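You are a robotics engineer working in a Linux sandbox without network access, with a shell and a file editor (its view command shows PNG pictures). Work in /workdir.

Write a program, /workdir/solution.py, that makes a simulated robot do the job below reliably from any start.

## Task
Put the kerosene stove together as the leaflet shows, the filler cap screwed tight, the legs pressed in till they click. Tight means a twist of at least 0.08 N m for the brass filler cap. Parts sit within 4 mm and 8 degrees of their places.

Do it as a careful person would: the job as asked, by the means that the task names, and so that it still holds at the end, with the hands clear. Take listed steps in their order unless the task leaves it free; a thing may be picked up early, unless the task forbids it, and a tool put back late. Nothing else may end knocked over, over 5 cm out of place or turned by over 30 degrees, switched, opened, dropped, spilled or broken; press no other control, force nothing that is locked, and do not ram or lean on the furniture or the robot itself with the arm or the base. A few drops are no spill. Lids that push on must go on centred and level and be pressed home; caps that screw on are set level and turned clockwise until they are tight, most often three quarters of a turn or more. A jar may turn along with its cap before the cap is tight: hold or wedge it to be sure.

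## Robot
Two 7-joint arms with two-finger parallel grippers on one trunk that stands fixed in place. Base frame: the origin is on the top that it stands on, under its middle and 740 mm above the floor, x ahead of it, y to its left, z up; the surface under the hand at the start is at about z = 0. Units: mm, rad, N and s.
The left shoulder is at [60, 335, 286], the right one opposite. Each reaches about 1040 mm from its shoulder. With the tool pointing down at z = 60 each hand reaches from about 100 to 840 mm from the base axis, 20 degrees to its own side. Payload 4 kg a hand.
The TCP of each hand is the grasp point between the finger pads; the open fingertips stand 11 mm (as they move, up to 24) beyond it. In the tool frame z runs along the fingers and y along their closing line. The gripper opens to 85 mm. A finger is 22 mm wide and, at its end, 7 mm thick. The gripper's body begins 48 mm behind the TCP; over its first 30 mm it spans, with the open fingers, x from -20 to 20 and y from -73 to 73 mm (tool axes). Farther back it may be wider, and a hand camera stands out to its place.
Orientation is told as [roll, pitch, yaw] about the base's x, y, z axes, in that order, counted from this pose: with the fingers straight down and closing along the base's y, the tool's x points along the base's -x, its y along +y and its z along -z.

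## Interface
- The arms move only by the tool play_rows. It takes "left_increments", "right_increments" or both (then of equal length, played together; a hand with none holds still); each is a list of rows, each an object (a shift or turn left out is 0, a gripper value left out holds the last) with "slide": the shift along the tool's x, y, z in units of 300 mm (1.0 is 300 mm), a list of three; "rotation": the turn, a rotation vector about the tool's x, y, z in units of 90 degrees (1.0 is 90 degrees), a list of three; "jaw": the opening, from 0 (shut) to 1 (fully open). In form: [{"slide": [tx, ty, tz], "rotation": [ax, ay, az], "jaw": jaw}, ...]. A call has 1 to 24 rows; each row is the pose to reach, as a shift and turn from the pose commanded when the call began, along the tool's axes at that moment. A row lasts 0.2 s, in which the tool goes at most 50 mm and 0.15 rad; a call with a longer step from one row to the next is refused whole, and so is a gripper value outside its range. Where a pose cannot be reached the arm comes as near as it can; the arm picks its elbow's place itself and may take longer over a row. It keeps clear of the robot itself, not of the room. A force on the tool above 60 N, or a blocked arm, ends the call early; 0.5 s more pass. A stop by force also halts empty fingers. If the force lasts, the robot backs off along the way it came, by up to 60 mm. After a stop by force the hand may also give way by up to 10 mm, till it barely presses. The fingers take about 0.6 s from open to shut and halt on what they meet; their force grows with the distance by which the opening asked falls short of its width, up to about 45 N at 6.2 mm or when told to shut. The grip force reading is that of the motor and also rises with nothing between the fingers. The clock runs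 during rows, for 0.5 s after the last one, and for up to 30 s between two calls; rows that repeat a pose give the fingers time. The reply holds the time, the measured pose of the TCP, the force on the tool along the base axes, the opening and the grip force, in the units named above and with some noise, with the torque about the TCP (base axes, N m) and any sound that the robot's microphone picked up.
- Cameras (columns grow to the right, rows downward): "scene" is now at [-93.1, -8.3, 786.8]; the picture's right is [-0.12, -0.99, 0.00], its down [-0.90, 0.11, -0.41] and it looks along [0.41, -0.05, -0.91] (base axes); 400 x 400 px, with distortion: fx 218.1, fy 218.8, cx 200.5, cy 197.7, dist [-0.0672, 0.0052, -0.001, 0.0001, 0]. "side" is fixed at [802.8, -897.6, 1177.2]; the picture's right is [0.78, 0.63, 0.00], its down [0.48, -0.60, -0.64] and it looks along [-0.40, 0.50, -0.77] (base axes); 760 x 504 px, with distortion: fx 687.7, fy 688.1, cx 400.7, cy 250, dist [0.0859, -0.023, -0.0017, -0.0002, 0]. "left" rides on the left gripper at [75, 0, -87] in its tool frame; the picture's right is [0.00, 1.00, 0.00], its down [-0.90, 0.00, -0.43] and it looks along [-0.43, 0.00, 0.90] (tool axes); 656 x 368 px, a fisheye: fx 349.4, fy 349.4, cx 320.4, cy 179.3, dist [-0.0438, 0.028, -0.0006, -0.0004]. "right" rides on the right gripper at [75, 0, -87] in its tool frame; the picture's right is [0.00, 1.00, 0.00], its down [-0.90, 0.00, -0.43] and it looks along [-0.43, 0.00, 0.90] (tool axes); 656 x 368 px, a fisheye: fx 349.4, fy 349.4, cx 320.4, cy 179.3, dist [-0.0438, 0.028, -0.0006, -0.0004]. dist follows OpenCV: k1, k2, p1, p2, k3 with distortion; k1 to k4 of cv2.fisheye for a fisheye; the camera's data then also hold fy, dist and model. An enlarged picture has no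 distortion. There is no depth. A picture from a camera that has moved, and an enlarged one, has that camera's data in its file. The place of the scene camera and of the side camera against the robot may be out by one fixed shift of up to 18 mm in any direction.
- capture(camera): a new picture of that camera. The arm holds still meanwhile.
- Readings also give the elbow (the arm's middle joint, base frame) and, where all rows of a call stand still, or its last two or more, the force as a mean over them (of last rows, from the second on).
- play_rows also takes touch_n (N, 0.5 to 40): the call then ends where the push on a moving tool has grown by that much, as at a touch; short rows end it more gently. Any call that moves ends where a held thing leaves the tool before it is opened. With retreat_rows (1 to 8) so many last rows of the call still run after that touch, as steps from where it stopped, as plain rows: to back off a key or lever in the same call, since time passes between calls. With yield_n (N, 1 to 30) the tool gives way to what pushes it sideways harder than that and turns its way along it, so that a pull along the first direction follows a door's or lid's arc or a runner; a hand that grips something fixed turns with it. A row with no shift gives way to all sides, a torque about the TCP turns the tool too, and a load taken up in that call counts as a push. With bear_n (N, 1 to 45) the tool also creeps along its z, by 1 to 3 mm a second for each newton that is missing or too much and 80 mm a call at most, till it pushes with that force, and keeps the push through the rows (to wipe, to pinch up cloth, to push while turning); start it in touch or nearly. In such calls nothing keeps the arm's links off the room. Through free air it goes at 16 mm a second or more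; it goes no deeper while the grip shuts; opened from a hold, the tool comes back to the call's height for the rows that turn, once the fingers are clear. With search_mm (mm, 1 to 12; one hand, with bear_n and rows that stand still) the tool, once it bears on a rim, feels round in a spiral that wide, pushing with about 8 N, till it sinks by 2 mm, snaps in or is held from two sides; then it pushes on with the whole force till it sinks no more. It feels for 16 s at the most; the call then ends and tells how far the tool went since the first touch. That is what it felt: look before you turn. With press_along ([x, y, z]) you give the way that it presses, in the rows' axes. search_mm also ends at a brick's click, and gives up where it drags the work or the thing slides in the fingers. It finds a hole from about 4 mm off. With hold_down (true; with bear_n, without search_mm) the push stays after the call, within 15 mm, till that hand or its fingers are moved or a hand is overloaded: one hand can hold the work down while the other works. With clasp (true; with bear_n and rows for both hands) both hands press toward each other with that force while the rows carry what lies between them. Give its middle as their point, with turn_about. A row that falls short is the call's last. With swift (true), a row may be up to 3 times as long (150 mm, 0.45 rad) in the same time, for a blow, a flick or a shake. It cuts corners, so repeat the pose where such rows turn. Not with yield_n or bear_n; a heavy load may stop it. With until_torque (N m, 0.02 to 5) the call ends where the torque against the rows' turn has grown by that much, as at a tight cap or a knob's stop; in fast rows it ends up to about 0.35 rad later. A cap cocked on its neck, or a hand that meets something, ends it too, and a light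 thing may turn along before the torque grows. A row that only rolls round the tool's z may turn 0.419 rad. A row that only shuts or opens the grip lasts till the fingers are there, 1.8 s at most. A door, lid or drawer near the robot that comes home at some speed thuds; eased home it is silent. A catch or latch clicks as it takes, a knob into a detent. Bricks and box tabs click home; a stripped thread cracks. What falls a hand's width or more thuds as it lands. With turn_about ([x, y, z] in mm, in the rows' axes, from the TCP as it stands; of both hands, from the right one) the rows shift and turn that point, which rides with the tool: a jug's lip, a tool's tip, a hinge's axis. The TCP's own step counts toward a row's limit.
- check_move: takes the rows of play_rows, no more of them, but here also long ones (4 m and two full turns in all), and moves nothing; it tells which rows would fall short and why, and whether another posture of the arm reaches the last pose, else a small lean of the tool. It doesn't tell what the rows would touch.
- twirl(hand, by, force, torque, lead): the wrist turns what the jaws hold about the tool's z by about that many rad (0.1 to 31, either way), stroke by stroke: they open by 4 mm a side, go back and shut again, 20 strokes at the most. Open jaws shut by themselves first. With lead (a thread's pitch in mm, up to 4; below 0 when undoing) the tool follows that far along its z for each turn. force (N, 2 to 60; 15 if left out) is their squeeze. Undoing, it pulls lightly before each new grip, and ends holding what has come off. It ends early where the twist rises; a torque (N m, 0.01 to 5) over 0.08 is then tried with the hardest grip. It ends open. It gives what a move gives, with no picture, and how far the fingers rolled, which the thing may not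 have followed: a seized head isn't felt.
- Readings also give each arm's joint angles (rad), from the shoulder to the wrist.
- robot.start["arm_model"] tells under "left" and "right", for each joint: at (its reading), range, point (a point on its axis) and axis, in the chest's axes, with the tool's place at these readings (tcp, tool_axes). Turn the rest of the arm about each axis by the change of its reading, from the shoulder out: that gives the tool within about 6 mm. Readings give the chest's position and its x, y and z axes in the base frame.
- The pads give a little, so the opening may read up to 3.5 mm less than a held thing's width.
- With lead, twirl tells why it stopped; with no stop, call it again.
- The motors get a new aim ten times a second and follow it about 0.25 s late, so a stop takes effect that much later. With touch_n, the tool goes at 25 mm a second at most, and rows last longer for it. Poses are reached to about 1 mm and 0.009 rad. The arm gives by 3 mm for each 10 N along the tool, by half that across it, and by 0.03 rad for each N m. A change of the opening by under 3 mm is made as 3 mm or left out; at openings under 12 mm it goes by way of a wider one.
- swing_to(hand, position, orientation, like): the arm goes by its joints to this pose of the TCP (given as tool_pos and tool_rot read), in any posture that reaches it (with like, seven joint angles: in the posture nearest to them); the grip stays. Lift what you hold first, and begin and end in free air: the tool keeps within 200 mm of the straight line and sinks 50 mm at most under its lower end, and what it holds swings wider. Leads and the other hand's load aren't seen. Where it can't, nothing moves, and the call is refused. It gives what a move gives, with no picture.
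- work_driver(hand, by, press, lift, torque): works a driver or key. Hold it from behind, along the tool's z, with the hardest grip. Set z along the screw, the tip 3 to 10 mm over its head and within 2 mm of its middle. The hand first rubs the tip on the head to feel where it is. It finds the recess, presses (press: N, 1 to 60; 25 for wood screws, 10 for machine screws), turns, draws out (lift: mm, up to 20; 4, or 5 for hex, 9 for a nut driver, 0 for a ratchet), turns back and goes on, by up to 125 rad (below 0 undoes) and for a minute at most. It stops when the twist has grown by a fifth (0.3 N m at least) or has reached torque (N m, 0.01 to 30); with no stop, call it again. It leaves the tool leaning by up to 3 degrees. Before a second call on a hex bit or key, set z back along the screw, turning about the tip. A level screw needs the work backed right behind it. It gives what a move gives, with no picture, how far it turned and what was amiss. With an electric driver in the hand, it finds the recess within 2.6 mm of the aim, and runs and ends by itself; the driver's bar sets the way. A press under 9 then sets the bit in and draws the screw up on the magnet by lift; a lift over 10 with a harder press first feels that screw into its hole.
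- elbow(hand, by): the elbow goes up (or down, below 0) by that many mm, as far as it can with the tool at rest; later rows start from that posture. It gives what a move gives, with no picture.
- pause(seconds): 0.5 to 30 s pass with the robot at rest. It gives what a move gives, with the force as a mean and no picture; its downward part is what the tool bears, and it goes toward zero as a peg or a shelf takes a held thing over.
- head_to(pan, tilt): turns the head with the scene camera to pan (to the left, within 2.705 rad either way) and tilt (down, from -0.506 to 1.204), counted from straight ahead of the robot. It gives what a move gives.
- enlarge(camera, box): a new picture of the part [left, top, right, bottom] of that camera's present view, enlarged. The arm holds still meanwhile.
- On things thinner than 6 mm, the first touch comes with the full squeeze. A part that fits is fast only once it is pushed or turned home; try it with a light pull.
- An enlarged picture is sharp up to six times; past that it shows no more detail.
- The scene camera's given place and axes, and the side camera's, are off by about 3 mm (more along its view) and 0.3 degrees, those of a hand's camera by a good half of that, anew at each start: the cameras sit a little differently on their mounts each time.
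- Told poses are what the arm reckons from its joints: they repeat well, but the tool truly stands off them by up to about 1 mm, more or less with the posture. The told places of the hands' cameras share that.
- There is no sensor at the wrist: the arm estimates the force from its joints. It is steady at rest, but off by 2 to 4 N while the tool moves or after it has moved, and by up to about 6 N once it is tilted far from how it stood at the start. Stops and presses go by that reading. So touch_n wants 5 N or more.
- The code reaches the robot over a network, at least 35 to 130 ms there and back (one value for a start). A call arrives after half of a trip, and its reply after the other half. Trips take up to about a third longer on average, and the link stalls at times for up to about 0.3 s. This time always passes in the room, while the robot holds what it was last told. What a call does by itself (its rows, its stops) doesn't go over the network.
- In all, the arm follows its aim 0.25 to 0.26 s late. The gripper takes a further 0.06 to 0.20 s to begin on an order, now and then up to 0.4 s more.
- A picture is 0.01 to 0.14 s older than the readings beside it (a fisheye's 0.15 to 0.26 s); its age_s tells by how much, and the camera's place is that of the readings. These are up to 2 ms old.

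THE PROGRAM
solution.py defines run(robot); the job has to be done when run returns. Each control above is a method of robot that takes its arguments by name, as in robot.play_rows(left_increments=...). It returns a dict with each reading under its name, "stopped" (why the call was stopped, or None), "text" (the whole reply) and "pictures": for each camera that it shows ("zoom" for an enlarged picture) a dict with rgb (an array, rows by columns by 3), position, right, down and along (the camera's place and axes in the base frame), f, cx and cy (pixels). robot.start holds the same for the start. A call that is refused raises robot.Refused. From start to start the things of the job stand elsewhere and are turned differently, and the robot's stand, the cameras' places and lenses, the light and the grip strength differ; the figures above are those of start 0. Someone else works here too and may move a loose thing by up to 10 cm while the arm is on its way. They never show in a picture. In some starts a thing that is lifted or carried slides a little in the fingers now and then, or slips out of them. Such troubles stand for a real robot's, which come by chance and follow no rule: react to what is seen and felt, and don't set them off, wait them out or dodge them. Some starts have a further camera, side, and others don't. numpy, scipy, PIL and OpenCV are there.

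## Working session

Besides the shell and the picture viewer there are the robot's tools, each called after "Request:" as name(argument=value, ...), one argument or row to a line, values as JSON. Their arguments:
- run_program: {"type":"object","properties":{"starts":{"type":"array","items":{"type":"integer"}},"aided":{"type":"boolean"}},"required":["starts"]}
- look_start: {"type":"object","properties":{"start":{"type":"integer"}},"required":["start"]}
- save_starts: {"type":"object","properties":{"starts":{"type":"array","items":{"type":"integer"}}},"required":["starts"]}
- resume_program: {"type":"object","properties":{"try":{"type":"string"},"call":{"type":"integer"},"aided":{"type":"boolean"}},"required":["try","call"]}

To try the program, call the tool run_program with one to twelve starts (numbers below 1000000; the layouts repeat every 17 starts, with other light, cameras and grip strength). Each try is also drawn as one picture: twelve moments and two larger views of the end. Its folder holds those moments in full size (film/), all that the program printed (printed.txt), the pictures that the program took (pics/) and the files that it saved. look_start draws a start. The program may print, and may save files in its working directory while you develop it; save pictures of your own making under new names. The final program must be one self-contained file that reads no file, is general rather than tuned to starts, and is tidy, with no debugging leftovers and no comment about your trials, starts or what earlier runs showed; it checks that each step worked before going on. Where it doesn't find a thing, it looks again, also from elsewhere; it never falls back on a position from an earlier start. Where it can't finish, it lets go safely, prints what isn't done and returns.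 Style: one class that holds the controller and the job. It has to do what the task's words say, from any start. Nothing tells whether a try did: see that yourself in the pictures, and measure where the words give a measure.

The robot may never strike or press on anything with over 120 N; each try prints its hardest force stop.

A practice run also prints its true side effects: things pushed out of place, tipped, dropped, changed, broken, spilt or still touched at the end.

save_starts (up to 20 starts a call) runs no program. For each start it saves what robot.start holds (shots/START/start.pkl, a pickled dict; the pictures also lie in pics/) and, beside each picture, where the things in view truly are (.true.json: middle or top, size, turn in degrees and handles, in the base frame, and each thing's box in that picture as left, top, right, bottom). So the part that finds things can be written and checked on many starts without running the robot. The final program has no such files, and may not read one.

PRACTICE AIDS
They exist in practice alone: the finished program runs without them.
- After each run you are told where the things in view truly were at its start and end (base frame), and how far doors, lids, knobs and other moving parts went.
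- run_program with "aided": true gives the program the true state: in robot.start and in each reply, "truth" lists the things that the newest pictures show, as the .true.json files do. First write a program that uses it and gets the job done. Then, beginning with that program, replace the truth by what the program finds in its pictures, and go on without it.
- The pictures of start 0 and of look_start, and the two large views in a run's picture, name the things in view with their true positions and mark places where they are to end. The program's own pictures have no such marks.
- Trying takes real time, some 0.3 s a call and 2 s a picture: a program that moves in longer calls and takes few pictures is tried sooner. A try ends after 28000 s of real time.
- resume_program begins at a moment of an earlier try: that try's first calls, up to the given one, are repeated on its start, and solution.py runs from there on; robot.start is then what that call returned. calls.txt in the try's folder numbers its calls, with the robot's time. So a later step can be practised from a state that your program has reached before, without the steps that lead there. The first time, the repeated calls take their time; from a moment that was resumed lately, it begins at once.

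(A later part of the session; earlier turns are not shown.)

```bash
cd /workdir/dev; cat src/e_class.py
```

```text
# ---------------------------------------------------------------- the job

class StoveBuilder:
    """Drives both arms to put the stove together."""

    def __init__(self, robot):
        self.robot, self.now = robot, robot.start
        self.arms = {hand: arm_geometry(self.now["arm_model"][hand], self.now["chest position"]) for hand in HANDS}
        self.lenses = {hand: self.now["pictures"][hand] for hand in HANDS}
        self.mounts = {hand: inverse(self.tool(hand)) @ camera_pose(self.lenses[hand]) for hand in HANDS}
        self.corrections = {hand: np.eye(4) for hand in HANDS}
        self.calibrated = set()
        self.table = table_outline(self.now["pictures"]["scene"])
        self.tank, self.things, self.lost = new_thing("tank"), [], []
        self.held, self.way_out = dict.fromkeys(HANDS), dict.fromkeys(HANDS, Z)
        self.steps = [Record(kind=kind, base=base, place=place, depth=depth, part=None, done=False, tries=0)
                      for kind, base, place, depth in STEPS]
        self.goals, self.shunned = [], []
        self.floor, self.moved, self.snapped = 0.0, True, False

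    # ------------------------------------------------------------ readings and moves

    def act(self, control, **arguments):
        """Call a control that moves something, keep its readings, and see that no load has slipped out."""
        self.now = getattr(self.robot, control)(**arguments)
        self.moved = control != "pause"
        self.snapped |= "snap" in self.now["text"]
        for hand, part in self.held.items():
            if part:
                part.pose = self.tool(hand) @ part.in_hand
                if self.opening(hand) < 0.4 * part.grip.width:
                    self.held[hand] = None
                    self.lose(part)
                    raise RuntimeError(f"the {part.kind} slipped out of the {hand} hand")
        return self.now

    def attempt(self, step, *arguments):
        """Whether a step works.  If not, the pose last gone to is shunned from then on."""
        try:
            step(*arguments)
        except (RuntimeError, self.robot.Refused) as trouble:
            print(trouble)
            self.shunned += self.goals[-1:]
            return False
        return True

    def dislike(self, hand, tool):
        """A cost for tool poses that are like, or right under, those at which something went wrong."""
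        return 3 * sum(side == hand and np.linalg.norm((pose - tool)[:2, 3]) < 30 and np.abs(pose - tool)[:3, :3].max() < 0.4
                       for side, pose in self.shunned)

    def tool(self, hand):
        rotation = Rotation.from_euler("xyz", self.now[hand + "_tool_rot"]).as_matrix() @ DOWN
        return frame(self.now[hand + "_tool_pos"], rotation)

    def joints(self, hand):
        return np.array(self.now[hand + "_joint angles"])

    def opening(self, hand):
        return self.now[hand + "_gripper_width"]

    def rows(self, hand, goal, step):
        """Rows that take the tool straight to a pose, with steps of at most that many mm."""
        move = inverse(self.tool(hand)) @ goal
        rotation = Rotation.from_matrix(move[:3, :3]).as_rotvec()
        count = int(min(24, max(np.linalg.norm(move[:3, 3]) / step, np.linalg.norm(rotation) / 0.12) + 1))
        return [{"slide": (move[:3, 3] * part / 300).tolist(), "rotation": (rotation * part / (np.pi / 2)).tolist()}
                for part in np.arange(1, count + 1) / count]

    def line(self, hand, goal, step=30.0, **options):
        """Move straight to a pose.  Gives why the move was stopped, or None."""
        return self.act("play_rows", **{hand + "_increments": self.rows(hand, goal, step)}, **options)["stopped"]

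    def reach(self, hand, goal, tolerance=2.0, point=(0, 0, 0)):
        """Move straight to a pose through free air, and correct till a point of the tool frame is there."""
        for _ in range(4):
            tool = self.tool(hand)
            miss = carried(goal, point) - carried(tool, point)
            askew = Rotation.from_matrix(goal[:3, :3] @ tool[:3, :3].T).magnitude() > 0.013
            if not askew and np.linalg.norm(miss * (1, 1, 0.4)) < tolerance:
                return
            stopped = self.line(hand, goal if askew else shifted(tool, miss * (1 if np.abs(miss).max() > 1.2 else 0.7)))
            if stopped:
                raise RuntimeError(f"the {hand} hand was stopped: {stopped}")
        if np.linalg.norm(self.tool(hand)[:3, 3] - goal[:3, 3]) > 4:
            raise RuntimeError(f"the {hand} hand fell short")

    def push(self, hand, shift, step, touch):
        """Go straight by a shift until the force has grown by touch.  Gives how many mm were left."""
        goal = shifted(self.tool(hand), shift)
        self.line(hand, goal, step, touch_n=touch)
        return (goal - self.tool(hand))[:3, 3] @ unit(shift)

    def roll(self, hand, angle, step, lead=0.0):
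        """Turn the tool about its z, following a thread of that lead."""
        angles = np.linspace(0, angle, int(abs(angle) / step) + 2)[1:]
        rows = [{"slide": [0, 0, lead * a / (2 * np.pi) / 300], "rotation": [0, 0, a / (np.pi / 2)]} for a in angles.tolist()]
        if self.act("play_rows", **{hand + "_increments": rows})["stopped"]:
            raise RuntimeError(f"the {hand} hand was stopped: {self.now['stopped']}")

    def set_jaw(self, hand, opening):
        self.act("play_rows", **{hand + "_increments": [{"jaw": float(np.clip(opening / 85, 0, 1))}] * 2})

    # ------------------------------------------------------------ paths

    def body(self, hand):
        """An arm's links and its gripper as things."""
        gripper = Record(kind="hand", model=hand_model(round(self.opening(hand))), pose=self.tool(hand))
        return arm_things(self.arms[hand], self.joints(hand)) + [gripper]

    def standing(self, *but):
        """The things that are in no hand, but for those named."""
        return [thing for thing in self.things if not any(thing is other for other in (*but, *self.held.values()))]

    def of_kind(self, kind):
        return [thing for thing in self.things if thing.kind == kind]

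    def stove(self, *but):
        """The tank and the parts that are on it, but for those named."""
        return [self.tank] + [thing for thing in self.standing(self.tank, *but) if thing.fitted]

    def room(self, hand, joints, obstacles, floor=0.0):
        """The least distance from an arm with its load, in each of the postures, to the obstacles."""
        places, tools = forward(self.arms[hand], joints)
        points = hand_model(round(self.opening(hand))).skin[::5]
        if self.held[hand]:
            points = np.vstack([points, carried(self.held[hand].in_hand, self.held[hand].model.skin[::5])])
        points = carried(tools, points)
        balls, radii = arm_balls(places)
        own_base = self.body(hand)[:1]
        return min(gap(points, [MAST, *own_base, *obstacles]), gap(balls[:, 6:], [MAST, *obstacles], radii[6:]),
                   points[..., 2].min() - floor, 110 - outside(self.table, points).max())

    def posture(self, hand, tool, near):
        """The handiest joint angles for a tool pose when coming from others, and their cost."""
        joints, awkward = postures(self.arms[hand], tool)
        if not len(joints):
            return None, np.inf
        cost = awkward + np.abs(joints - near) @ (0.2, 0.2, 0.2, 0.2, 0.2, 0.2, 0.1)
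        return joints[cost.argmin()], cost.min()

    def sweep(self, hand, first, last):
        """The postures that a swing goes through."""
        return np.linspace(first, last, int(np.abs(last - first) @ (25, 25, 15, 20, 12, 12, 6)) + 2)

    def route(self, hand, goal, obstacles):
        """A free way to a tool pose: the pose to rise to first, and the postures to swing through."""
        start, here = self.tool(hand), self.joints(hand)
        needed = min(14.0, self.room(hand, here, obstacles) - 1)
        shoulder = self.arms[hand].points[1]
        middle = (start[:3, 3] + goal[:3, 3]) / 2 - shoulder
        detours = [None] + [tool_pose(shoulder + polar(400, np.arctan2(middle[1], middle[0]) * share, 90), yaw)
                            for share in (1, 0) for yaw in (np.pi, np.pi / 2, -np.pi / 2)]
        lowest = min(start[2, 3], goal[2, 3])
        for detour in detours:
            for height in np.arange(lowest, 420, 30):
                risen, above = (shifted(pose, Z * max(0, height - pose[2, 3])) for pose in (start, goal))
                first = here if risen[2, 3] - start[2, 3] < 1 else self.posture(hand, risen, here)[0]
                stops = [first]
                for pose in (detour, above):
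                    if pose is not None and stops[-1] is not None:
                        stops.append(self.posture(hand, pose, stops[-1])[0])
                if stops[-1] is None:
                    continue
                below = self.posture(hand, goal, stops[-1])[0]
                if below is None or np.abs(below - stops[-1])[[3, 5, 6]].max() > 1.2:
                    continue
                paths = [self.sweep(hand, a, b) for a, b in zip(stops, stops[1:])]
                least = min(needed, self.room(hand, below, obstacles) - 1)
                upright = np.vstack([self.sweep(hand, here, first), self.sweep(hand, stops[-1], below)])
                if self.room(hand, np.vstack(paths), obstacles, self.floor) >= max(least, 1) \
                        and self.room(hand, upright, obstacles) >= min(least, 4):
                    return risen, paths
        return None

    def travel(self, hand, goal):
        """Bring the tool to a pose by a free way, moving the other arm aside if need be."""
        other = HANDS[hand == "left"]
        self.goals.append((hand, goal))
        route = self.route(hand, goal, self.standing() + self.body(other))
        if route is None:
            self.park(other, goal)
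            route = self.route(hand, goal, self.standing() + self.body(other))
        if route is None:
            raise RuntimeError(f"the {hand} hand has no free way")
        self.follow(hand, route, goal)

    def swing(self, hand, first, last):
        """Go from one posture to another by the joints or, where the robot will not, in short straight moves."""
        tools = forward(self.arms[hand], np.linspace(first, last, int(np.abs(last - first).max() / 0.2) + 2))[1]
        angles = Rotation.from_matrix(tools[-1, :3, :3] @ DOWN).as_euler("xyz")
        try:
            self.act("swing_to", hand=hand, position=tools[-1, :3, 3].tolist(), orientation=angles.tolist(), like=last.tolist())
        except self.robot.Refused:
            for tool in tools[1:]:
                self.reach(hand, tool, 5.0)
        else:
            if self.now["stopped"]:
                raise RuntimeError(f"the {hand} hand was stopped: {self.now['stopped']}")

    def follow(self, hand, route, goal):
        risen, paths = route
        self.reach(hand, risen, 5.0)
        for path in paths:
            stops = np.linspace(path[0], path[-1], int(np.abs(path[-1] - path[0])[:6].max() / 1.1) + 2)
            for first, last in zip(stops, stops[1:]):
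                self.swing(hand, first, last)
        self.reach(hand, goal, 3.0)

    def park(self, hand, *busy):
        """Take an arm up and away from the stove and from the poses that the other one needs."""
        other, shoulder = HANDS[hand == "left"], self.arms[hand].points[1]
        avoided = np.array([pose[:3, 3] for pose in busy] + [thing.pose[:3, 3] for thing in self.of_kind("tank")])
        obstacles, choices = self.standing() + self.body(other), []
        for bearing in np.arange(-30, 106, 15) * DEG * np.sign(shoulder[1]):
            for radius in (260, 340):
                place = shoulder + polar(radius, bearing, 105)
                apart = np.linalg.norm((avoided - place)[:, :2], axis=1).min(initial=420)
                for yaw in np.arange(0, 360, 45) * DEG:
                    tool = tool_pose(place, yaw)
                    joints, cost = self.posture(hand, tool, self.joints(hand))
                    if joints is not None and self.room(hand, joints, obstacles) > 15:
                        choices.append((cost - apart / 60, len(choices), tool))
        for _, _, tool in sorted(choices)[:15]:
            route = self.route(hand, tool, obstacles)
            if route:
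                return self.follow(hand, route, tool)
        raise RuntimeError(f"the {hand} arm cannot get out of the way")

    def take_turn(self, hand, *busy):
        """See that the other arm leaves this one room at the stove and at the poses."""
        other = HANDS[hand == "left"]
        tool = self.tool(other)
        places = [pose[:3, 3] for pose in busy] + [thing.pose[:3, 3] for thing in self.of_kind("tank")]
        if tool[2, 3] < 330 or any(np.linalg.norm((place - tool[:3, 3])[:2]) < 300 for place in places):
            self.park(other, *busy)

    # ------------------------------------------------------------ looking

    def eye(self, hand, tool):
        return tool @ self.mounts[hand] @ self.corrections[hand]

    def view(self, hand, points=None):
        """A picture of a hand's camera: all of it, or enlarged around some points."""
        if self.moved:
            self.act("pause", seconds=0.5)
        if points is None:
            picture, scale = self.robot.capture(camera=hand)["pictures"][hand], 1.0
        else:
            picture = self.robot.enlarge(camera=hand, box=self.window(hand, points))["pictures"]["zoom"]
            scale = min(1.0, np.linalg.norm(points.mean(0) - picture["position"]) / picture["f"] / FINEST)
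        robot = [MAST, *self.body(HANDS[hand == "left"]), *[self.body(hand)[k] for k in (0, 1, 4)]]
        return Record(rgb=cv2.resize(picture["rgb"], None, fx=scale, fy=scale, interpolation=cv2.INTER_AREA),
                      pose=camera_pose(picture) @ self.corrections[hand], f=picture["f"] * scale,
                      centre=(picture["cx"] * scale - 0.5, picture["cy"] * scale - 0.5), robot=robot, cache={},
                      fisheye=picture["dist"] if picture.get("model") == "fisheye" else None)

    def window(self, hand, points):
        """The box of a hand camera's picture that holds the points."""
        lens = self.lenses[hand]
        whole = Record(pose=self.eye(hand, self.tool(hand)), f=lens["f"], centre=(lens["cx"], lens["cy"]), fisheye=lens["dist"])
        pixels, size = project(whole, points), np.array(lens["rgb"].shape[1::-1])
        low, high = np.clip(pixels.min(0), 0, size), np.clip(pixels.max(0), 0, size)
        half = np.minimum(max((high - low).max() / 2 + 6, 50), size / 2)
        middle = np.clip((low + high) / 2, half, size - half)
        return [int(value) for value in (*(middle - half), *(middle + half))]

    def around(self, thing, margin):
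        """Points that span a thing and a margin around it."""
        return np.vstack([surface(thing)[::3] + margin * way for way in (X, -X, Y, -Y)])

    def vantage(self, target, spot, hands=HANDS, sides=()):
        """The hand and tool pose that best bring a target, in plain sight, to a spot of the tool frame.

        It is seen from above, or from one of the directions given as sides.
        """
        choices = []
        for hand in hands:
            for lean in np.array([0, -20, 20, -40, 40]) * DEG:
                for yaw in np.arange(0, 360, 30) * DEG:
                    tool = tool_pose(target, yaw, lean) @ frame(-np.array(spot))
                    joints, cost = self.posture(hand, tool, self.joints(hand))
                    if joints is not None:
                        sight = self.eye(hand, tool)[:3, 3] - target
                        cost += min((8 * angle_between(sight, side) for side in sides), default=2 * angle_between(sight, Z))
                        cost += np.linalg.norm(target - self.arms[hand].points[1]) / 150 + self.dislike(hand, tool)
                        choices.append((cost, len(choices), hand, tool, joints))
        probes = target + np.array([(0, 0, 0), (12, 0, 0), (-12, 0, 0), (0, 12, 0), (0, -12, 0)])
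        blockers = [MAST, *self.standing(), *(self.body(side)[0] for side in HANDS)]
        for _, _, hand, tool, joints in sorted(choices):
            if self.room(hand, joints, self.standing(), self.floor) > 25 and \
                    hidden(probes, self.eye(hand, tool)[:3, 3], blockers).mean() < 0.5:
                return hand, tool
        return None, None

    def go_to_see(self, target, spot, hands=HANDS, sides=()):
        """Take a camera to a vantage on a target.  Gives its hand."""
        hand, tool = self.vantage(target, spot, hands, sides)
        if not hand:
            raise RuntimeError("a place cannot be looked at")
        self.take_turn(hand, tool, frame(target))
        self.travel(hand, tool)
        return hand

    def look_from(self, sides, target, distance, points):
        """An enlarged picture of some points, taken that far from a target and from one of the sides."""
        return self.view(self.go_to_see(target, (0, 0, distance), sides=sides), points)

    # ------------------------------------------------------------ finding things

    def find(self, wanted, near=None, looks=20):
        """Look over the table from high up, from a place outward, till the wanted groups of things are found.

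        Gives those that are still missing.
        """
        spots, views, missing = grid(self.table, 50) + 15 * Z, [], list(wanted)
        interest = np.ones(len(spots))
        if near is not None:
            interest = 0.02 + np.exp(-((spots - near)[:, :2] ** 2).sum(1) / 120 ** 2)
        closeness = np.exp(-((spots[:, None] - spots) ** 2).sum(2) / (200 if near is None else 90) ** 2)
        self.floor = max(sought.model.high[2] for sought in missing) + 20
        while missing and looks:
            unseen = interest * np.prod([1 - 0.9 * clarity(view, spots, self.things) for view in views], axis=0)
            best = (closeness @ unseen).argmax()
            interest, looks = interest * (1 - 0.6 * closeness[best]), looks - 1
            self.attempt(self.scan, spots[best], views, missing)
        self.floor = 0.0
        return missing

    def scan(self, target, views, missing):
        """Look at a part of the table, and take what shows there off the list of missing groups."""
        hand, tool = self.vantage(target, (-90, 0, 345))
        if not hand:
            return
        self.travel(hand, tool)
        views.append(self.view(hand))
        for sought in list(missing):
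            seen = self.spot(hand, sought, views)
            if seen:
                self.admit(sought, seen.pose)
                missing[:] = [other for other in missing if other is not sought]

    def spot(self, hand, sought, views):
        """Where the last view shows a thing, if an enlarged picture bears it out."""
        if sought.kind == "leaflet":
            return next((seen for seen in search(sought, views, self.things, self.table)[:1]
                         if seen.merit > SURE and seen.shown > 0.8), None)
        for guess in search(sought, views[-1:], self.things, self.table)[:2]:
            if guess.merit > SURE / 3 and guess.shown > 0.6:
                closer = self.view(hand, self.around(guess, 25))
                area = square(middle(guess), guess.model.size * 0.7 + 15)
                for seen in search(sought, [closer], self.things, area, [guess.pose])[:1]:
                    if seen.merit > SURE and seen.shown > 0.6:
                        return seen
        return None

    def admit(self, found, pose):
        """Note a group of things as being at a pose."""
        found.pose, self.things = pose, self.standing(*found.members) + found.members
        for member, place in zip(found.members, found.places):
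            member.pose = pose @ place
            if member.kind in REVERSIBLE and member.pose[2, 2] < -0.1:
                member.pose = upended(member)

    def examine(self, found):
        """Look at a group on the table from its broad side, to tell which way round it is.  Gives whether it is there."""
        centre, size = middle(found), found.model.size
        across = np.append(np.linalg.eigh(np.cov(surface(found)[:, :2].T))[1][:, 0], 0)
        sides = [Z + 0.8 * across, Z - 0.8 * across] if size < 150 else [Z]
        view = self.look_from(sides, crown(found), 140 + size / 3, self.around(found, 25))
        guesses = [twisted(found.pose, np.array([0, 0, 0, 0, 0, yaw]), centre) for yaw in np.arange(0, 360, 60) * DEG]
        sights = [seen for seen in search(found, [view], self.standing(*found.members), square(centre, 0.7 * size + 15), guesses)
                  if seen.merit > SURE and np.linalg.norm(middle(seen) - centre) < 10 + size / 6]
        if sights:
            self.admit(found, max((seen for seen in sights if seen.merit > 0.7 * sights[0].merit),
                                  key=lambda seen: seen.support).pose)
        return bool(sights)

    def hunt(self, sought, near):
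        """Look from all round for a part that may lie on or against others near a place.  Gives whether it is there."""
        if np.linalg.norm((near - middle(self.tank))[:2]) < 125:
            near = (near + 2 * middle(self.tank)) / 3
        radius = 115 + sought.model.size / 4
        around = [thing for thing in self.things if thing.kind != "leaflet"
                  and np.linalg.norm((middle(thing) - near)[:2]) < radius + 30]
        target = np.append(near[:2], max([crown(thing)[2] for thing in around], default=20))
        points = np.array([near * (1, 1, 0) + polar(radius, angle, z) for angle in range(7) for z in (0, target[2] + 20)])
        views = [self.look_from([polar(0.7, angle, 1)], target, 200, points) for angle in np.array([45, 135, 225, 315]) * DEG]
        for view in views if around else ():
            register(view, around, self.standing(*around))
        seen = search_anywhere(sought.model, views, self.things, near, radius, sought.guesses)
        if seen.merit > SURE:
            self.admit(sought, seen.pose)
            sought.members[0].strayed = True
        return seen.merit > SURE

    def lose(self, part):
        """Note that a part has to be looked for."""
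        sought = group([part], STANCES[part.kind])
        sought.guesses = [part.pose, part.origin] if hasattr(part, "origin") else [part.pose]
        self.lost.append(sought)
        part.fitted, part.strayed, part.block = False, False, None
        for step in self.steps:
            if step.part is part:
                step.part, step.done = None, False

    def doubt(self, thing):
        """Give up on a thing's place: first together with all that it stands on, the next time by itself."""
        if thing is self.tank or (thing.fitted and not thing.doubted):
            self.lost.append(group(self.stove()))
        elif thing.block and not thing.doubted:
            self.lost.append(group([thing.block] + [pin for pin in self.things if pin.block is thing.block]))
        else:
            self.lose(thing)
        thing.doubted = True
        raise RuntimeError(f"the {thing.kind} is not where it was")

    def retrieve(self, sought):
        """Find a lost group again: near its last place, then all over the table and on the stove."""
        for looks, near in ((2, middle(sought)), (20, middle(self.tank))):
            self.things = self.standing(*sought.members)
            if not self.find([sought], middle(sought), looks):
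                if self.examine(sought):
                    return
                self.things, near = self.standing(*sought.members), middle(sought)
            if hasattr(sought, "guesses") and self.hunt(sought, near):
                return
        raise RuntimeError(f"the {sought.kind} cannot be found")

    def survey(self):
        """Find the tank, the leaflet and all the parts."""
        for hand in HANDS:
            self.set_jaw(hand, 85)
            self.line(hand, shifted(self.tool(hand), Z * max(0, 370 - self.tool(hand)[2, 3])))
        singles = [group([new_thing(kind)]) for kind in ("wide tube", "narrow tube", "spreader", "cap", "rest", "rest", "rest")]
        tank = group([self.tank])
        missing = self.find([tank, group([new_thing("leaflet")]), group([new_thing("ring")]), stand("leg"), stand("wick"), *singles])
        if any(sought.kind in ("tank", "leaflet") for sought in missing):
            raise RuntimeError("the tank or the leaflet cannot be found")
        missing += [found for found in [*singles[-3:], tank] if not any(found is m for m in missing) and not self.examine(found)]
        for sought in missing:
            if sought.kind in STANCES:
                self.lose(sought.members[0])
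            else:
                self.lost.append(sought)

    def calibrate(self, hand):
        """Find how a camera truly sits on its hand, by turning it above the tank."""
        tank, sights = self.tank, []
        self.go_to_see(crown(tank), (0, 0, 190), [hand])
        wrist, others = self.joints(hand), self.standing(tank)
        for last in sorted((-2.0, 0.0, 2.0), key=lambda angle: -angle * np.sign(wrist[6])):
            joints = np.append(wrist[:6], last + 0.5 * np.sign(wrist[6]))
            self.travel(hand, forward(self.arms[hand], joints)[1][0])
            view = self.view(hand, carried(tank.pose, [polar(98, angle, 60) for angle in np.arange(0, 6.3, 0.4)]))
            seen = Record(model=tank.model, pose=tank.pose)
            if fit([view], seen, others, freedom_of([7 * X, 7 * Y, 4 * Z], [2 * DEG * Z])) > 0.3:
                sights.append((view, seen))
        if len(sights) < 3:
            self.doubt(tank)
        tank.pose, change = hand_eye(sights, others, shifted(sights[-1][1].pose, -Z * sights[-1][1].pose[2, 3]))
        self.corrections[hand] = self.corrections[hand] @ change
        self.calibrated.add(hand)
```

```bash
cd /workdir/dev; cat src/f_parts.py
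```

```text
    # ------------------------------------------------------------ choosing a grip

    def hold(self, hand, part, poses, grip, near, costs=0.0, taking=False):
        """The handiest way to hold a part by a grip at one of the poses, in reach and touching nothing."""
        shut = hand_model(round(grip.width)).skin
        costs = np.repeat(np.broadcast_to(costs, len(poses)), len(spins(part.model)))
        poses = (np.array(poses)[:, None] @ spins(part.model)).reshape(-1, 4, 4)
        tools = poses @ grip.tool
        tilts = np.arccos(np.clip(-tools[:, 2, 2], -1, 1))
        level = np.minimum(carried(poses, part.model.skin)[..., 2].min(1), 0)
        fair = (tilts < 95 * DEG) & (np.abs(tools[:, 2, 1]) < 0.75) & ((shut @ tools[:, 2, :3].T).min(0) + tools[:, 2, 3] > level + 0.3)
        costs, choices, best = costs + 4 * tilts + 4 * np.abs(tools[:, 2, 1]), [], None
        for number in [k for k in np.argsort(costs) if fair[k]][:48]:
            joints, cost = self.posture(hand, tools[number], near)
            if joints is not None:
                choices.append(Record(cost=cost + costs[number], tool=tools[number], pose=poses[number], joints=joints))
        for choice in sorted(choices, key=lambda choice: choice.cost):
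            if best and best.cost <= choice.cost:
                break
            if self.vet(hand, part, grip, choice, taking) and (not best or choice.cost < best.cost):
                best = choice
        return best

    def vet(self, hand, part, grip, hold, taking):
        """Whether the hand can get to a hold and away.  Notes the ways in and out, and adds to its cost."""
        others, tool, itself = self.standing(part), hold.tool, Record(model=part.model, pose=hold.pose)
        fingers = carried(tool, hand_model(round(grip.width + grip.spare)).skin)
        balls, radii = arm_balls(forward(self.arms[hand], hold.joints)[0])
        from_robot = gap(fingers, [MAST, *(self.body(side)[0] for side in HANDS)], reach=35)
        if from_robot < 12 or gap(balls[:, 6:], [MAST, *others], radii[6:]) < 11 \
                or gap(carried(tool, hand_model(round(grip.width)).skin), others, reach=1) < 0.3:
            return False
        hold.cost += (35 - from_robot) / 10 + self.dislike(hand, tool)

        def room_along(way):
            if self.posture(hand, shifted(tool, 110 * way), hold.joints)[0] is None:
                return 0.0
            swept = fingers + np.array([0, 12, 30, 60])[:, None, None] * way
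            return min(gap(swept, others, reach=12), 4 * gap(swept, [itself], reach=3) + 1)

        back, up = -tool[:3, 2], unit(Z - tool[:3, 1] * tool[2, 1]) if taking else Z
        free = above = room_along(up)
        hold.way, hold.lift = up, Z
        if taking and back @ up < 0.99:
            behind = room_along(back)
            if behind > min(above, 3):
                hold.way, free = back, behind
            if part.strayed and (above < 1 or gap(surface(part) + 20 * Z, others) < -2):
                hold.lift, above = back, behind
                hold.cost += 3 * (gap(surface(part) + 20 * back, others) < -2)
        foot = carried(hold.pose, sole(part.model)) + 12 * Z
        hold.cost += (12 - free) / 4 + 4 * hidden(foot, self.eye(hand, tool)[:3, 3], others).mean()
        return min(free, above) > 1

    def plan(self, part, targets, costs):
        """The hand, the grip and the holds with which to take a part and to put it at one of the targets."""
        poses = [part.pose]
        if part.kind in REVERSIBLE and part.pose[2, 2] < 0.7:
            poses.append(upended(part))

        def least(grip, ends, more=0.0):
            tools = np.array(ends)[:, None] @ spins(part.model) @ grip.tool
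            return (4 * np.arccos(np.clip(-tools[..., 2, 2], -1, 1)).min(1) + more).min()

        best, enough = None, np.inf
        for bound, _, grip in sorted((grip.cost + least(grip, poses) + least(grip, targets, costs), number, grip)
                                     for number, grip in enumerate(GRIPS[part.kind])):
            if bound > enough:
                break
            for hand in HANDS:
                take = self.hold(hand, part, poses, grip, self.joints(hand), taking=True)
                put = take and self.hold(hand, part, targets, grip, take.joints, costs)
                if put and (not best or grip.cost + take.cost + put.cost < best.cost):
                    best = Record(cost=grip.cost + take.cost + put.cost, hand=hand, grip=grip, take=take, put=put)
                    enough = min(enough, bound + 4.5, best.cost - 1)
        return best

    def free_spot(self, part):
        """A clear place on the table, near a part, at which both hands are at ease."""
        spots = grid(self.table, 25)
        obstacles = [MAST, *self.standing(part), *(self.body(hand)[0] for hand in HANDS)]
        taken = np.vstack([surface(thing)[::4, :2] for thing in obstacles])
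        room = np.minimum(cKDTree(taken).query(spots[:, :2])[0], -outside(self.table, spots) - 50) - part.model.size / 2
        stretch = np.array([np.abs(np.linalg.norm((spots - arm.points[1])[:, :2], axis=1) - 430) for arm in self.arms.values()])
        away = np.linalg.norm((spots - middle(part))[:, :2], axis=1)
        return spots[(4 * np.minimum(room, 75) - 0.4 * stretch.min(0) - 0.2 * stretch.max(0) - 0.2 * np.abs(away - 120)).argmax()]

    def choose(self, step, seat):
        """The part for a step and a plan for it.  One that cannot go straight to its seat is first laid down handier."""
        loose = [thing for thing in self.of_kind(step.kind) if not thing.fitted]
        orders = [(not part.strayed, aside, np.linalg.norm(middle(part) - seat[:3, 3]), number)
                  for number, part in enumerate(loose) for aside in (False, True)]
        for _, aside, _, number in sorted(orders):
            part = loose[number]
            targets, costs = [seat], [0.0]
            if aside:
                spot, stances = self.free_spot(part), STANCES[part.kind]
                targets = [frame(spot, turn(Z, yaw)) @ shifted(stance, -carried(stance, part.model.centre) * (1, 1, 0))
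                           for stance in stances for yaw in np.arange(0, 360, 45) * DEG]
                costs = np.repeat(8.0 * np.arccos([stance[2, 2] for stance in stances]), 8)
            elif step.depth > 30:
                targets, costs = [seat, shifted(seat, (step.depth - 14) * Z)], [0.0, 6.0]
            plan = self.plan(part, targets, np.array(costs))
            if plan:
                plan.aside = aside
                return part, plan
        raise RuntimeError(f"no {step.kind} can be reached")

    # ------------------------------------------------------------ taking and putting

    def sight(self, hand, thing, shift, earlier=()):
        """Look at a thing that stands within so many mm of where it is known, and note its place."""
        views = [*earlier, self.view(hand, self.around(thing, shift + 4))]
        seen = Record(model=thing.model, pose=thing.pose)
        freedom = np.vstack([on_table(thing, shift, shift * DEG), freedom_of([(1.2 if earlier else 0.3) * Z])])
        fit(views, seen, self.standing(thing), freedom)
        if refine(views[-1:], Record(**vars(seen)), self.standing(thing), freedom) < 0.3:
            self.doubt(thing)
        thing.pose = seen.pose
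        return views

    def straddle(self, hand, part, grip, way=Z):
        """Bring the open fingers round a part, coming against a way."""
        tips = carried(part.pose @ grip.tool, (0, 0, finger_reach(grip.width)))
        clear = min(((surface(part) - tips) @ way).max(), 45) + 8
        self.set_jaw(hand, grip.width + grip.spare)
        self.travel(hand, shifted(part.pose @ grip.tool, way * (clear + max(62, 115 - crown(part)[2]))))
        self.way_out[hand] = way
        views = self.sight(hand, part, 10)
        self.reach(hand, shifted(part.pose @ grip.tool, way * clear), 1.5)
        self.sight(hand, part, 2.5, views)
        self.reach(hand, shifted(part.pose @ grip.tool, way * clear), 0.7)
        left = (self.tool(hand) - part.pose @ grip.tool)[:3, 3] @ way
        if self.push(hand, -left * way, 4.0, 9) > 2.5:
            raise RuntimeError(f"the fingers ran into something at the {part.kind}")

    def grasp(self, hand, part, grip):
        self.set_jaw(hand, 0)
        if abs(self.opening(hand) - grip.width + 0.5) > 3.5:
            raise RuntimeError(f"the fingers did not shut on the {part.kind}")

    def pick(self, hand, part, grip, hold):
        part.pose = hold.pose
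        self.straddle(hand, part, grip, hold.way)
        self.grasp(hand, part, grip)
        part.origin, part.grip, part.in_hand = part.pose, grip, inverse(self.tool(hand)) @ part.pose
        part.in_hand[1, 3] = inverse(grip.tool)[1, 3]
        self.held[hand], width = part, self.opening(hand)
        if self.push(hand, hold.lift * (80 - 35 * hold.lift[2]), 10.0, 20) > 10 or abs(self.opening(hand) - width) > 3:
            raise RuntimeError(f"the {part.kind} did not come up with the hand")
        self.way_out[hand] = Z

    def ahead(self, hand, tool):
        """The level direction in which a hand's camera looks past the fingers."""
        level = unit(np.cross(tool[:3, 1], Z))
        return level * np.sign(level @ (tool - self.eye(hand, tool))[:3, 3])

    def outlook(self, hand, entry):
        """A pose of the held part near the one at which it enters its seat, from which the seat can be seen."""
        part, choices = self.held[hand], []
        mouth, tool = carried(entry, sole(part.model)), entry @ inverse(part.in_hand)
        gripper = hand_model(round(self.opening(hand)))
        for aside in (0, 10, 20, 35):
            for height in (15, 25, 40):
                shift = aside * self.ahead(hand, tool) + height * Z
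                load = [Record(model=part.model, pose=shifted(entry, shift)), Record(model=gripper, pose=shifted(tool, shift))]
                if aside == 0 or min(gap(surface(thing), self.standing()) for thing in load) > 6:
                    covered = hidden(mouth, self.eye(hand, load[1].pose)[:3, 3], load).mean()
                    choices.append((covered + np.linalg.norm(shift) / 150, len(choices), load[0].pose))
        return min(choices)[2]

    def see_in_hand(self, hand, view):
        """Note how the held part sits between the fingers, in which it may have slid or swung."""
        part, tool, sights = self.held[hand], self.tool(hand), []
        x, y, z = tool[:3, :3].T
        lever = middle(part) - carried(tool, (0, 0, finger_reach(part.grip.width) - 7))
        for slid, slide, swing in ((0, 1.0, 0.015), (3, 5.0, 0.15), (12, 5.0, 0.15), (24, 7.0, 0.15), (3, 5.0, 0.4)):
            seen = Record(model=part.model, pose=shifted(part.pose, -slid * Z))
            freedom = np.vstack([freedom_of([1.2 * x, 1.8 * y, 1.2 * z, slide * Z], [0.012 * np.cross(y, Z)]),
                                 swing * np.append(np.cross(y, lever), y)])
            support = fit([view], seen, self.standing(), freedom)
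            sights.append((support - 0.08 * (slid > 0), len(sights), seen.pose))
            if support > 0.5:
                break
        support, _, pose = max(sights)
        if support < 0.25:
            raise RuntimeError(f"the {part.kind} does not sit in the hand as it did")
        part.pose, part.in_hand = pose, inverse(tool) @ pose

    def shift_stove(self, view, bases, shift, *others):
        """Fit some parts of the stove to a view, and note the whole as moved.  Gives their move, or None."""
        for size in (1, 3):
            seen = group(bases)
            freedom = freedom_of([size * shift * X, size * shift * Y, 1.5 * Z], [size * shift * 0.004 * Z])
            if fit([view], seen, [*self.standing(*bases), *others], freedom) > 0.3:
                change = seen.pose @ inverse(bases[0].pose)
                for thing in self.stove():
                    thing.pose = shifted(change @ thing.pose, -change[2, 3] * Z)
                return change
        return self.doubt(bases[0])

    def aim(self, hand, bases, entry):
        """Look at the held part and at the things that take it.  Gives their move since they were last seen."""
        part = self.held[hand]
        mouth = carried(entry, sole(part.model))
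        view = self.view(hand, np.vstack([self.around(part, 15), *(mouth + 35 * way for way in (X, -X, Y, -Y))]))
        self.see_in_hand(hand, view)
        return self.shift_stove(view, bases, 4, part)

    def hover(self, hand, pose, tolerance=2.0):
        """Move the held part straight to a pose."""
        part = self.held[hand]
        self.reach(hand, pose @ inverse(part.in_hand), tolerance, part.in_hand[:3, 3])

    def insert(self, hand, bases, seat, depth):
        """Lower the held part into a seat that it enters so many mm higher.

        After a miss it aims anew, a little farther or nearer, which is what the camera judges worst.
        """
        part, first, place = self.held[hand], min(depth, 8), inverse(self.tank.pose) @ shifted(seat, depth * Z)
        for farther in (0.0, 0.0, 1.4, -1.4, 2.8, -2.8):
            entry = self.tank.pose @ place
            self.travel(hand, self.outlook(hand, entry) @ inverse(part.in_hand))
            entry = shifted(self.aim(hand, bases, entry) @ entry, farther * self.ahead(hand, self.tool(hand)))
            self.hover(hand, shifted(entry, Z * max(8, part.pose[2, 3] - entry[2, 3])))
            self.hover(hand, shifted(entry, 3 * Z), 0.5)
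            self.push(hand, -Z * (3 + first + (2 if first == depth else 0)), 1.0, 7)
            if entry[2, 3] - part.pose[2, 3] < first / 2:
                self.feel(hand)
            if entry[2, 3] - part.pose[2, 3] > first / 2:
                for touch in (7, 10):
                    left = part.pose[2, 3] - entry[2, 3] + depth
                    if left > 2:
                        self.push(hand, -Z * (left + 1), 2.5, touch)
                return
            self.line(hand, shifted(self.tool(hand), 16 * Z))
        raise RuntimeError(f"the {part.kind} does not go in")

    def bear(self, hand, force, **options):
        """Press straight down with a force."""
        down = (-Z @ self.tool(hand)[:3, :3]).tolist()
        self.act("play_rows", **{hand + "_increments": [{}] * 10}, bear_n=force, press_along=down, **options)

    def feel(self, hand):
        """Search for the seat with the held part, which bears on its rim."""
        self.bear(hand, 9, search_mm=3.5)
        self.bear(hand, 2)

    def release(self, hand):
        part, self.held[hand] = self.held[hand], None
        self.set_jaw(hand, part.grip.width + part.grip.spare)
        tips = carried(self.tool(hand), (0, 0, finger_reach(part.grip.width)))
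        self.line(hand, shifted(self.tool(hand), Z * (crown(part)[2] + 15 - tips[2])), 10.0)

    def set_down(self, hand, pose):
        """Put the held part down at a pose."""
        part = self.held[hand]
        if np.linalg.norm((part.pose - pose)[:2, 3]) > 5:
            self.travel(hand, shifted(pose, 50 * Z) @ inverse(part.in_hand))
            self.hover(hand, shifted(pose, 50 * Z), 0.7)
        if self.push(hand, -Z * (part.pose[2, 3] - pose[2, 3] + 1.5), 3.0, 7) > 6:
            self.feel(hand)
            if self.push(hand, -Z * (part.pose[2, 3] - pose[2, 3] + 1.5), 3.0, 7) > 6:
                raise RuntimeError(f"the {part.kind} does not go down where it should")
        self.release(hand)
        part.pose = pose

    def let_go(self, hand):
        """Lower the held part till something bears it, and leave it there."""
        part = self.held[hand]
        for _ in range(6):
            if self.push(hand, -72 * Z, 3.0, 7) > 3:
                break
        self.release(hand)
        self.lose(part)

    def recover(self):
        """Put back what the hands hold, and take them clear of what they were at."""
        for hand in HANDS:
            if self.held[hand]:
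                self.attempt(self.set_down, hand, self.held[hand].origin)
            if self.held[hand]:
                self.attempt(self.let_go, hand)
            if self.tool(hand)[2, 3] < 300:
                self.attempt(self.set_jaw, hand, self.opening(hand) + 5)
                self.attempt(self.push, hand, 60 * self.way_out[hand], 10.0, 15)
            self.way_out[hand] = Z

    # ------------------------------------------------------------ the steps

    def bases(self, step):
        return [thing for thing in self.of_kind(step.base) if thing.fitted]

    def seat(self, step):
        bases = self.bases(step)
        return (bases[0] if len(bases) == 1 else self.tank).pose @ step.place

    def sits(self, view, part, seat):
        """Whether a view shows a part on a seat.  If so, its place is noted."""
        stove = self.stove(part)
        register(view, stove, [*self.standing(part, *stove), Record(model=part.model, pose=seat)])
        seen = Record(model=part.model, pose=seat)
        support = fit([view], seen, self.standing(part), freedom_of([2 * X, 2 * Y, 2 * Z], [0.03 * X, 0.03 * Y]))
        if support < 0.4 or not is_at(seen, seat):
            return False
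        part.pose = shifted(seat, (middle(seen) - carried(seat, part.model.centre)) * (1, 1, 0))
        return True

    def confirm(self, hand, part, seat):
        """See that a part sits on a seat: with the hand that put it there, or else from another side."""
        part.pose = seat
        points, outward = self.around(part, 30), np.arctan2(*(middle(part) - middle(self.tank))[1::-1])
        sides = [polar(0.6, outward + angle, 1) for angle in (-1, 1)]
        if not (self.sits(self.view(hand, points), part, seat)
                or self.sits(self.look_from(sides, crown(part), 130, points), part, seat)):
            self.lose(part)
            raise RuntimeError(f"the {part.kind} does not sit in its place")

    def install(self, step):
        """Put a part on the seat of a step.  Gives the part, or None if it was only laid down handier."""
        seat = self.seat(step)
        for part in self.of_kind(step.kind):
            if part.strayed and is_at(part, seat, 3.5):
                part.pose = seat
                return part
        part, plan = self.choose(step, seat)
        self.take_turn(plan.hand, plan.take.tool, plan.put.tool)
        self.pick(plan.hand, part, plan.grip, plan.take)
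        if plan.aside:
            self.set_down(plan.hand, plan.put.pose)
            part.strayed, part.block = False, None
            return None
        self.insert(plan.hand, self.bases(step), plan.put.pose, step.depth - (plan.put.pose - seat)[2, 3])
        self.release(plan.hand)
        self.confirm(plan.hand, part, self.seat(step))
        return part

    def take_hold(self, part, grip, hand, pose):
        """Shut the fingers of a hand on a part that is on the stove."""
        part.pose = pose
        self.take_turn(hand, pose @ grip.tool)
        self.straddle(hand, part, grip)
        self.grasp(hand, part, grip)

    def press(self, leg):
        """Press a leg home, with the fingertips bearing on the shoulder under its pin."""
        holds = [(self.hold(hand, leg, [leg.pose], PRESSING_GRIP, self.joints(hand)), hand) for hand in HANDS]
        holds = [(hold.cost, hand, hold.pose) for hold, hand in holds if hold]
        if not holds:
            raise RuntimeError("the leg cannot be reached")
        _, hand, pose = min(holds)
        self.take_hold(leg, PRESSING_GRIP, hand, pose)
        for force in (20, 32, 45):
            if not self.snapped:
                self.bear(hand, force)
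        if not self.snapped:
            self.line(hand, shifted(self.tool(hand), -10 * Z), 0.5)
        self.bear(hand, 2)
        self.set_jaw(hand, PRESSING_GRIP.width + PRESSING_GRIP.spare)
        self.line(hand, shifted(self.tool(hand), 30 * Z), 10.0)
        if not self.snapped:
            raise RuntimeError("the leg has not clicked")

    def wrench(self, cap):
        """The hand and the pose of the cap from which half a turn can be made, starting clear of the tray."""
        choices = []
        for hand, arm in self.arms.items():
            for yaw in np.array([0, 180, -30, 150, 30, 210]) * DEG:
                pose = frame(cap.pose[:3, 3], self.tank.pose[:3, :3] @ turn(Z, yaw))
                joints, cost = self.posture(hand, pose @ TURNING_GRIP.tool, self.joints(hand))
                if joints is not None and joints[6] * (arm.axes[6] @ arm.tool[:, 2]) < -0.75:
                    choices.append((cost + 3 * abs(np.sin(yaw)), hand, yaw, pose))
        if not choices:
            raise RuntimeError("the cap cannot be reached")
        return min(choices)[1::2]

    def tighten(self, cap, seat):
        """Screw the cap down by half turns, till the wrist feels it tight."""
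        grip = TURNING_GRIP
        hand, pose = self.wrench(cap)
        self.take_hold(cap, grip, hand, pose)
        start = self.tool(hand)
        for stroke in range(8):
            if stroke >= 4:
                self.act("twirl", hand=hand, by=0.5, force=40, torque=0.1, lead=3.0)
                if "torque" in (self.now["stopped"] or ""):
                    break
                self.grasp(hand, cap, grip)
            self.roll(hand, np.pi + 0.08, 0.3, 3.0)
            self.set_jaw(hand, grip.width + grip.spare)
            height = self.tool(hand)[2, 3]
            self.line(hand, shifted(self.tool(hand), 32 * Z))
            self.roll(hand, -np.pi, 0.4)
            self.reach(hand, shifted(start, Z * (height + 32 - start[2, 3])), 0.7)
            self.push(hand, Z * (max(height, start[2, 3] - 6) - self.tool(hand)[2, 3]), 4.0, 9)
            self.grasp(hand, cap, grip)
        else:
            raise RuntimeError("the cap does not get tight")
        self.line(hand, shifted(self.tool(hand), 70 * Z), 15.0)
        cap.pose = shifted(seat, -6 * Z)
        self.shift_stove(self.view(hand, self.around(self.tank, 0)), [self.tank], 6)
        self.confirm(hand, cap, self.tank.pose @ frame(NECK - 12 * Z))

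    def work(self, step):
        """Do what is left of a step."""
        for sought in list(self.lost):
            if {step.kind, step.base, "tank"} & {member.kind for member in sought.members}:
                self.retrieve(sought)
                self.lost = [other for other in self.lost if other is not sought]
        for hand in sorted(set(HANDS) - self.calibrated):
            self.calibrate(hand)
        if not step.part:
            step.part = self.install(step)
            if not step.part:
                return
            step.part.fitted, step.part.strayed, step.part.doubted, step.part.block = True, False, False, None
        if step.kind == "cap":
            self.tighten(step.part, self.seat(step))
        if step.kind == "leg" and not self.snapped:
            self.press(step.part)
        step.done, self.snapped = True, False

    def inspect(self):
        """Look at the finished stove from two sides for parts that have been pushed off their seats."""
        open_to_view = [step for step in self.steps if step.kind in ("spreader", "wide tube", "ring", "rest")]
        points = np.vstack([self.around(step.part, 10) for step in open_to_view])
        target = np.append(middle(self.tank)[:2], points[:, 2].max())
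        for angle in (0.5, 0.5 + np.pi, 2.0):
            view = self.look_from([polar(0.5, angle, 1)], target, 170, points)
            open_to_view = [step for step in open_to_view if not self.sits(view, step.part, step.part.pose)]
            if not open_to_view:
                return
        for step in open_to_view:
            self.lose(step.part)

    def assemble(self):
        """Do the steps in their order, each again where it went wrong."""
        while left := [step for step in self.steps if not step.done]:
            step = left[0]
            step.tries += 1
            if step.tries > 8:
                raise RuntimeError(f"giving up on the {step.kind}")
            if not self.attempt(self.work, step):
                self.recover()
            elif all(step.done for step in self.steps):
                self.attempt(self.inspect)

    def run(self):
        self.attempt(self.survey) and self.attempt(self.assemble)
        self.recover()
        for hand in HANDS:
            self.attempt(self.take_turn, hand)
        left = [step.kind for step in self.steps if not step.done]
        print("Not done: " + ", ".join(left) if left else "The stove is together.")


def run(robot):
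    StoveBuilder(robot).run()
```

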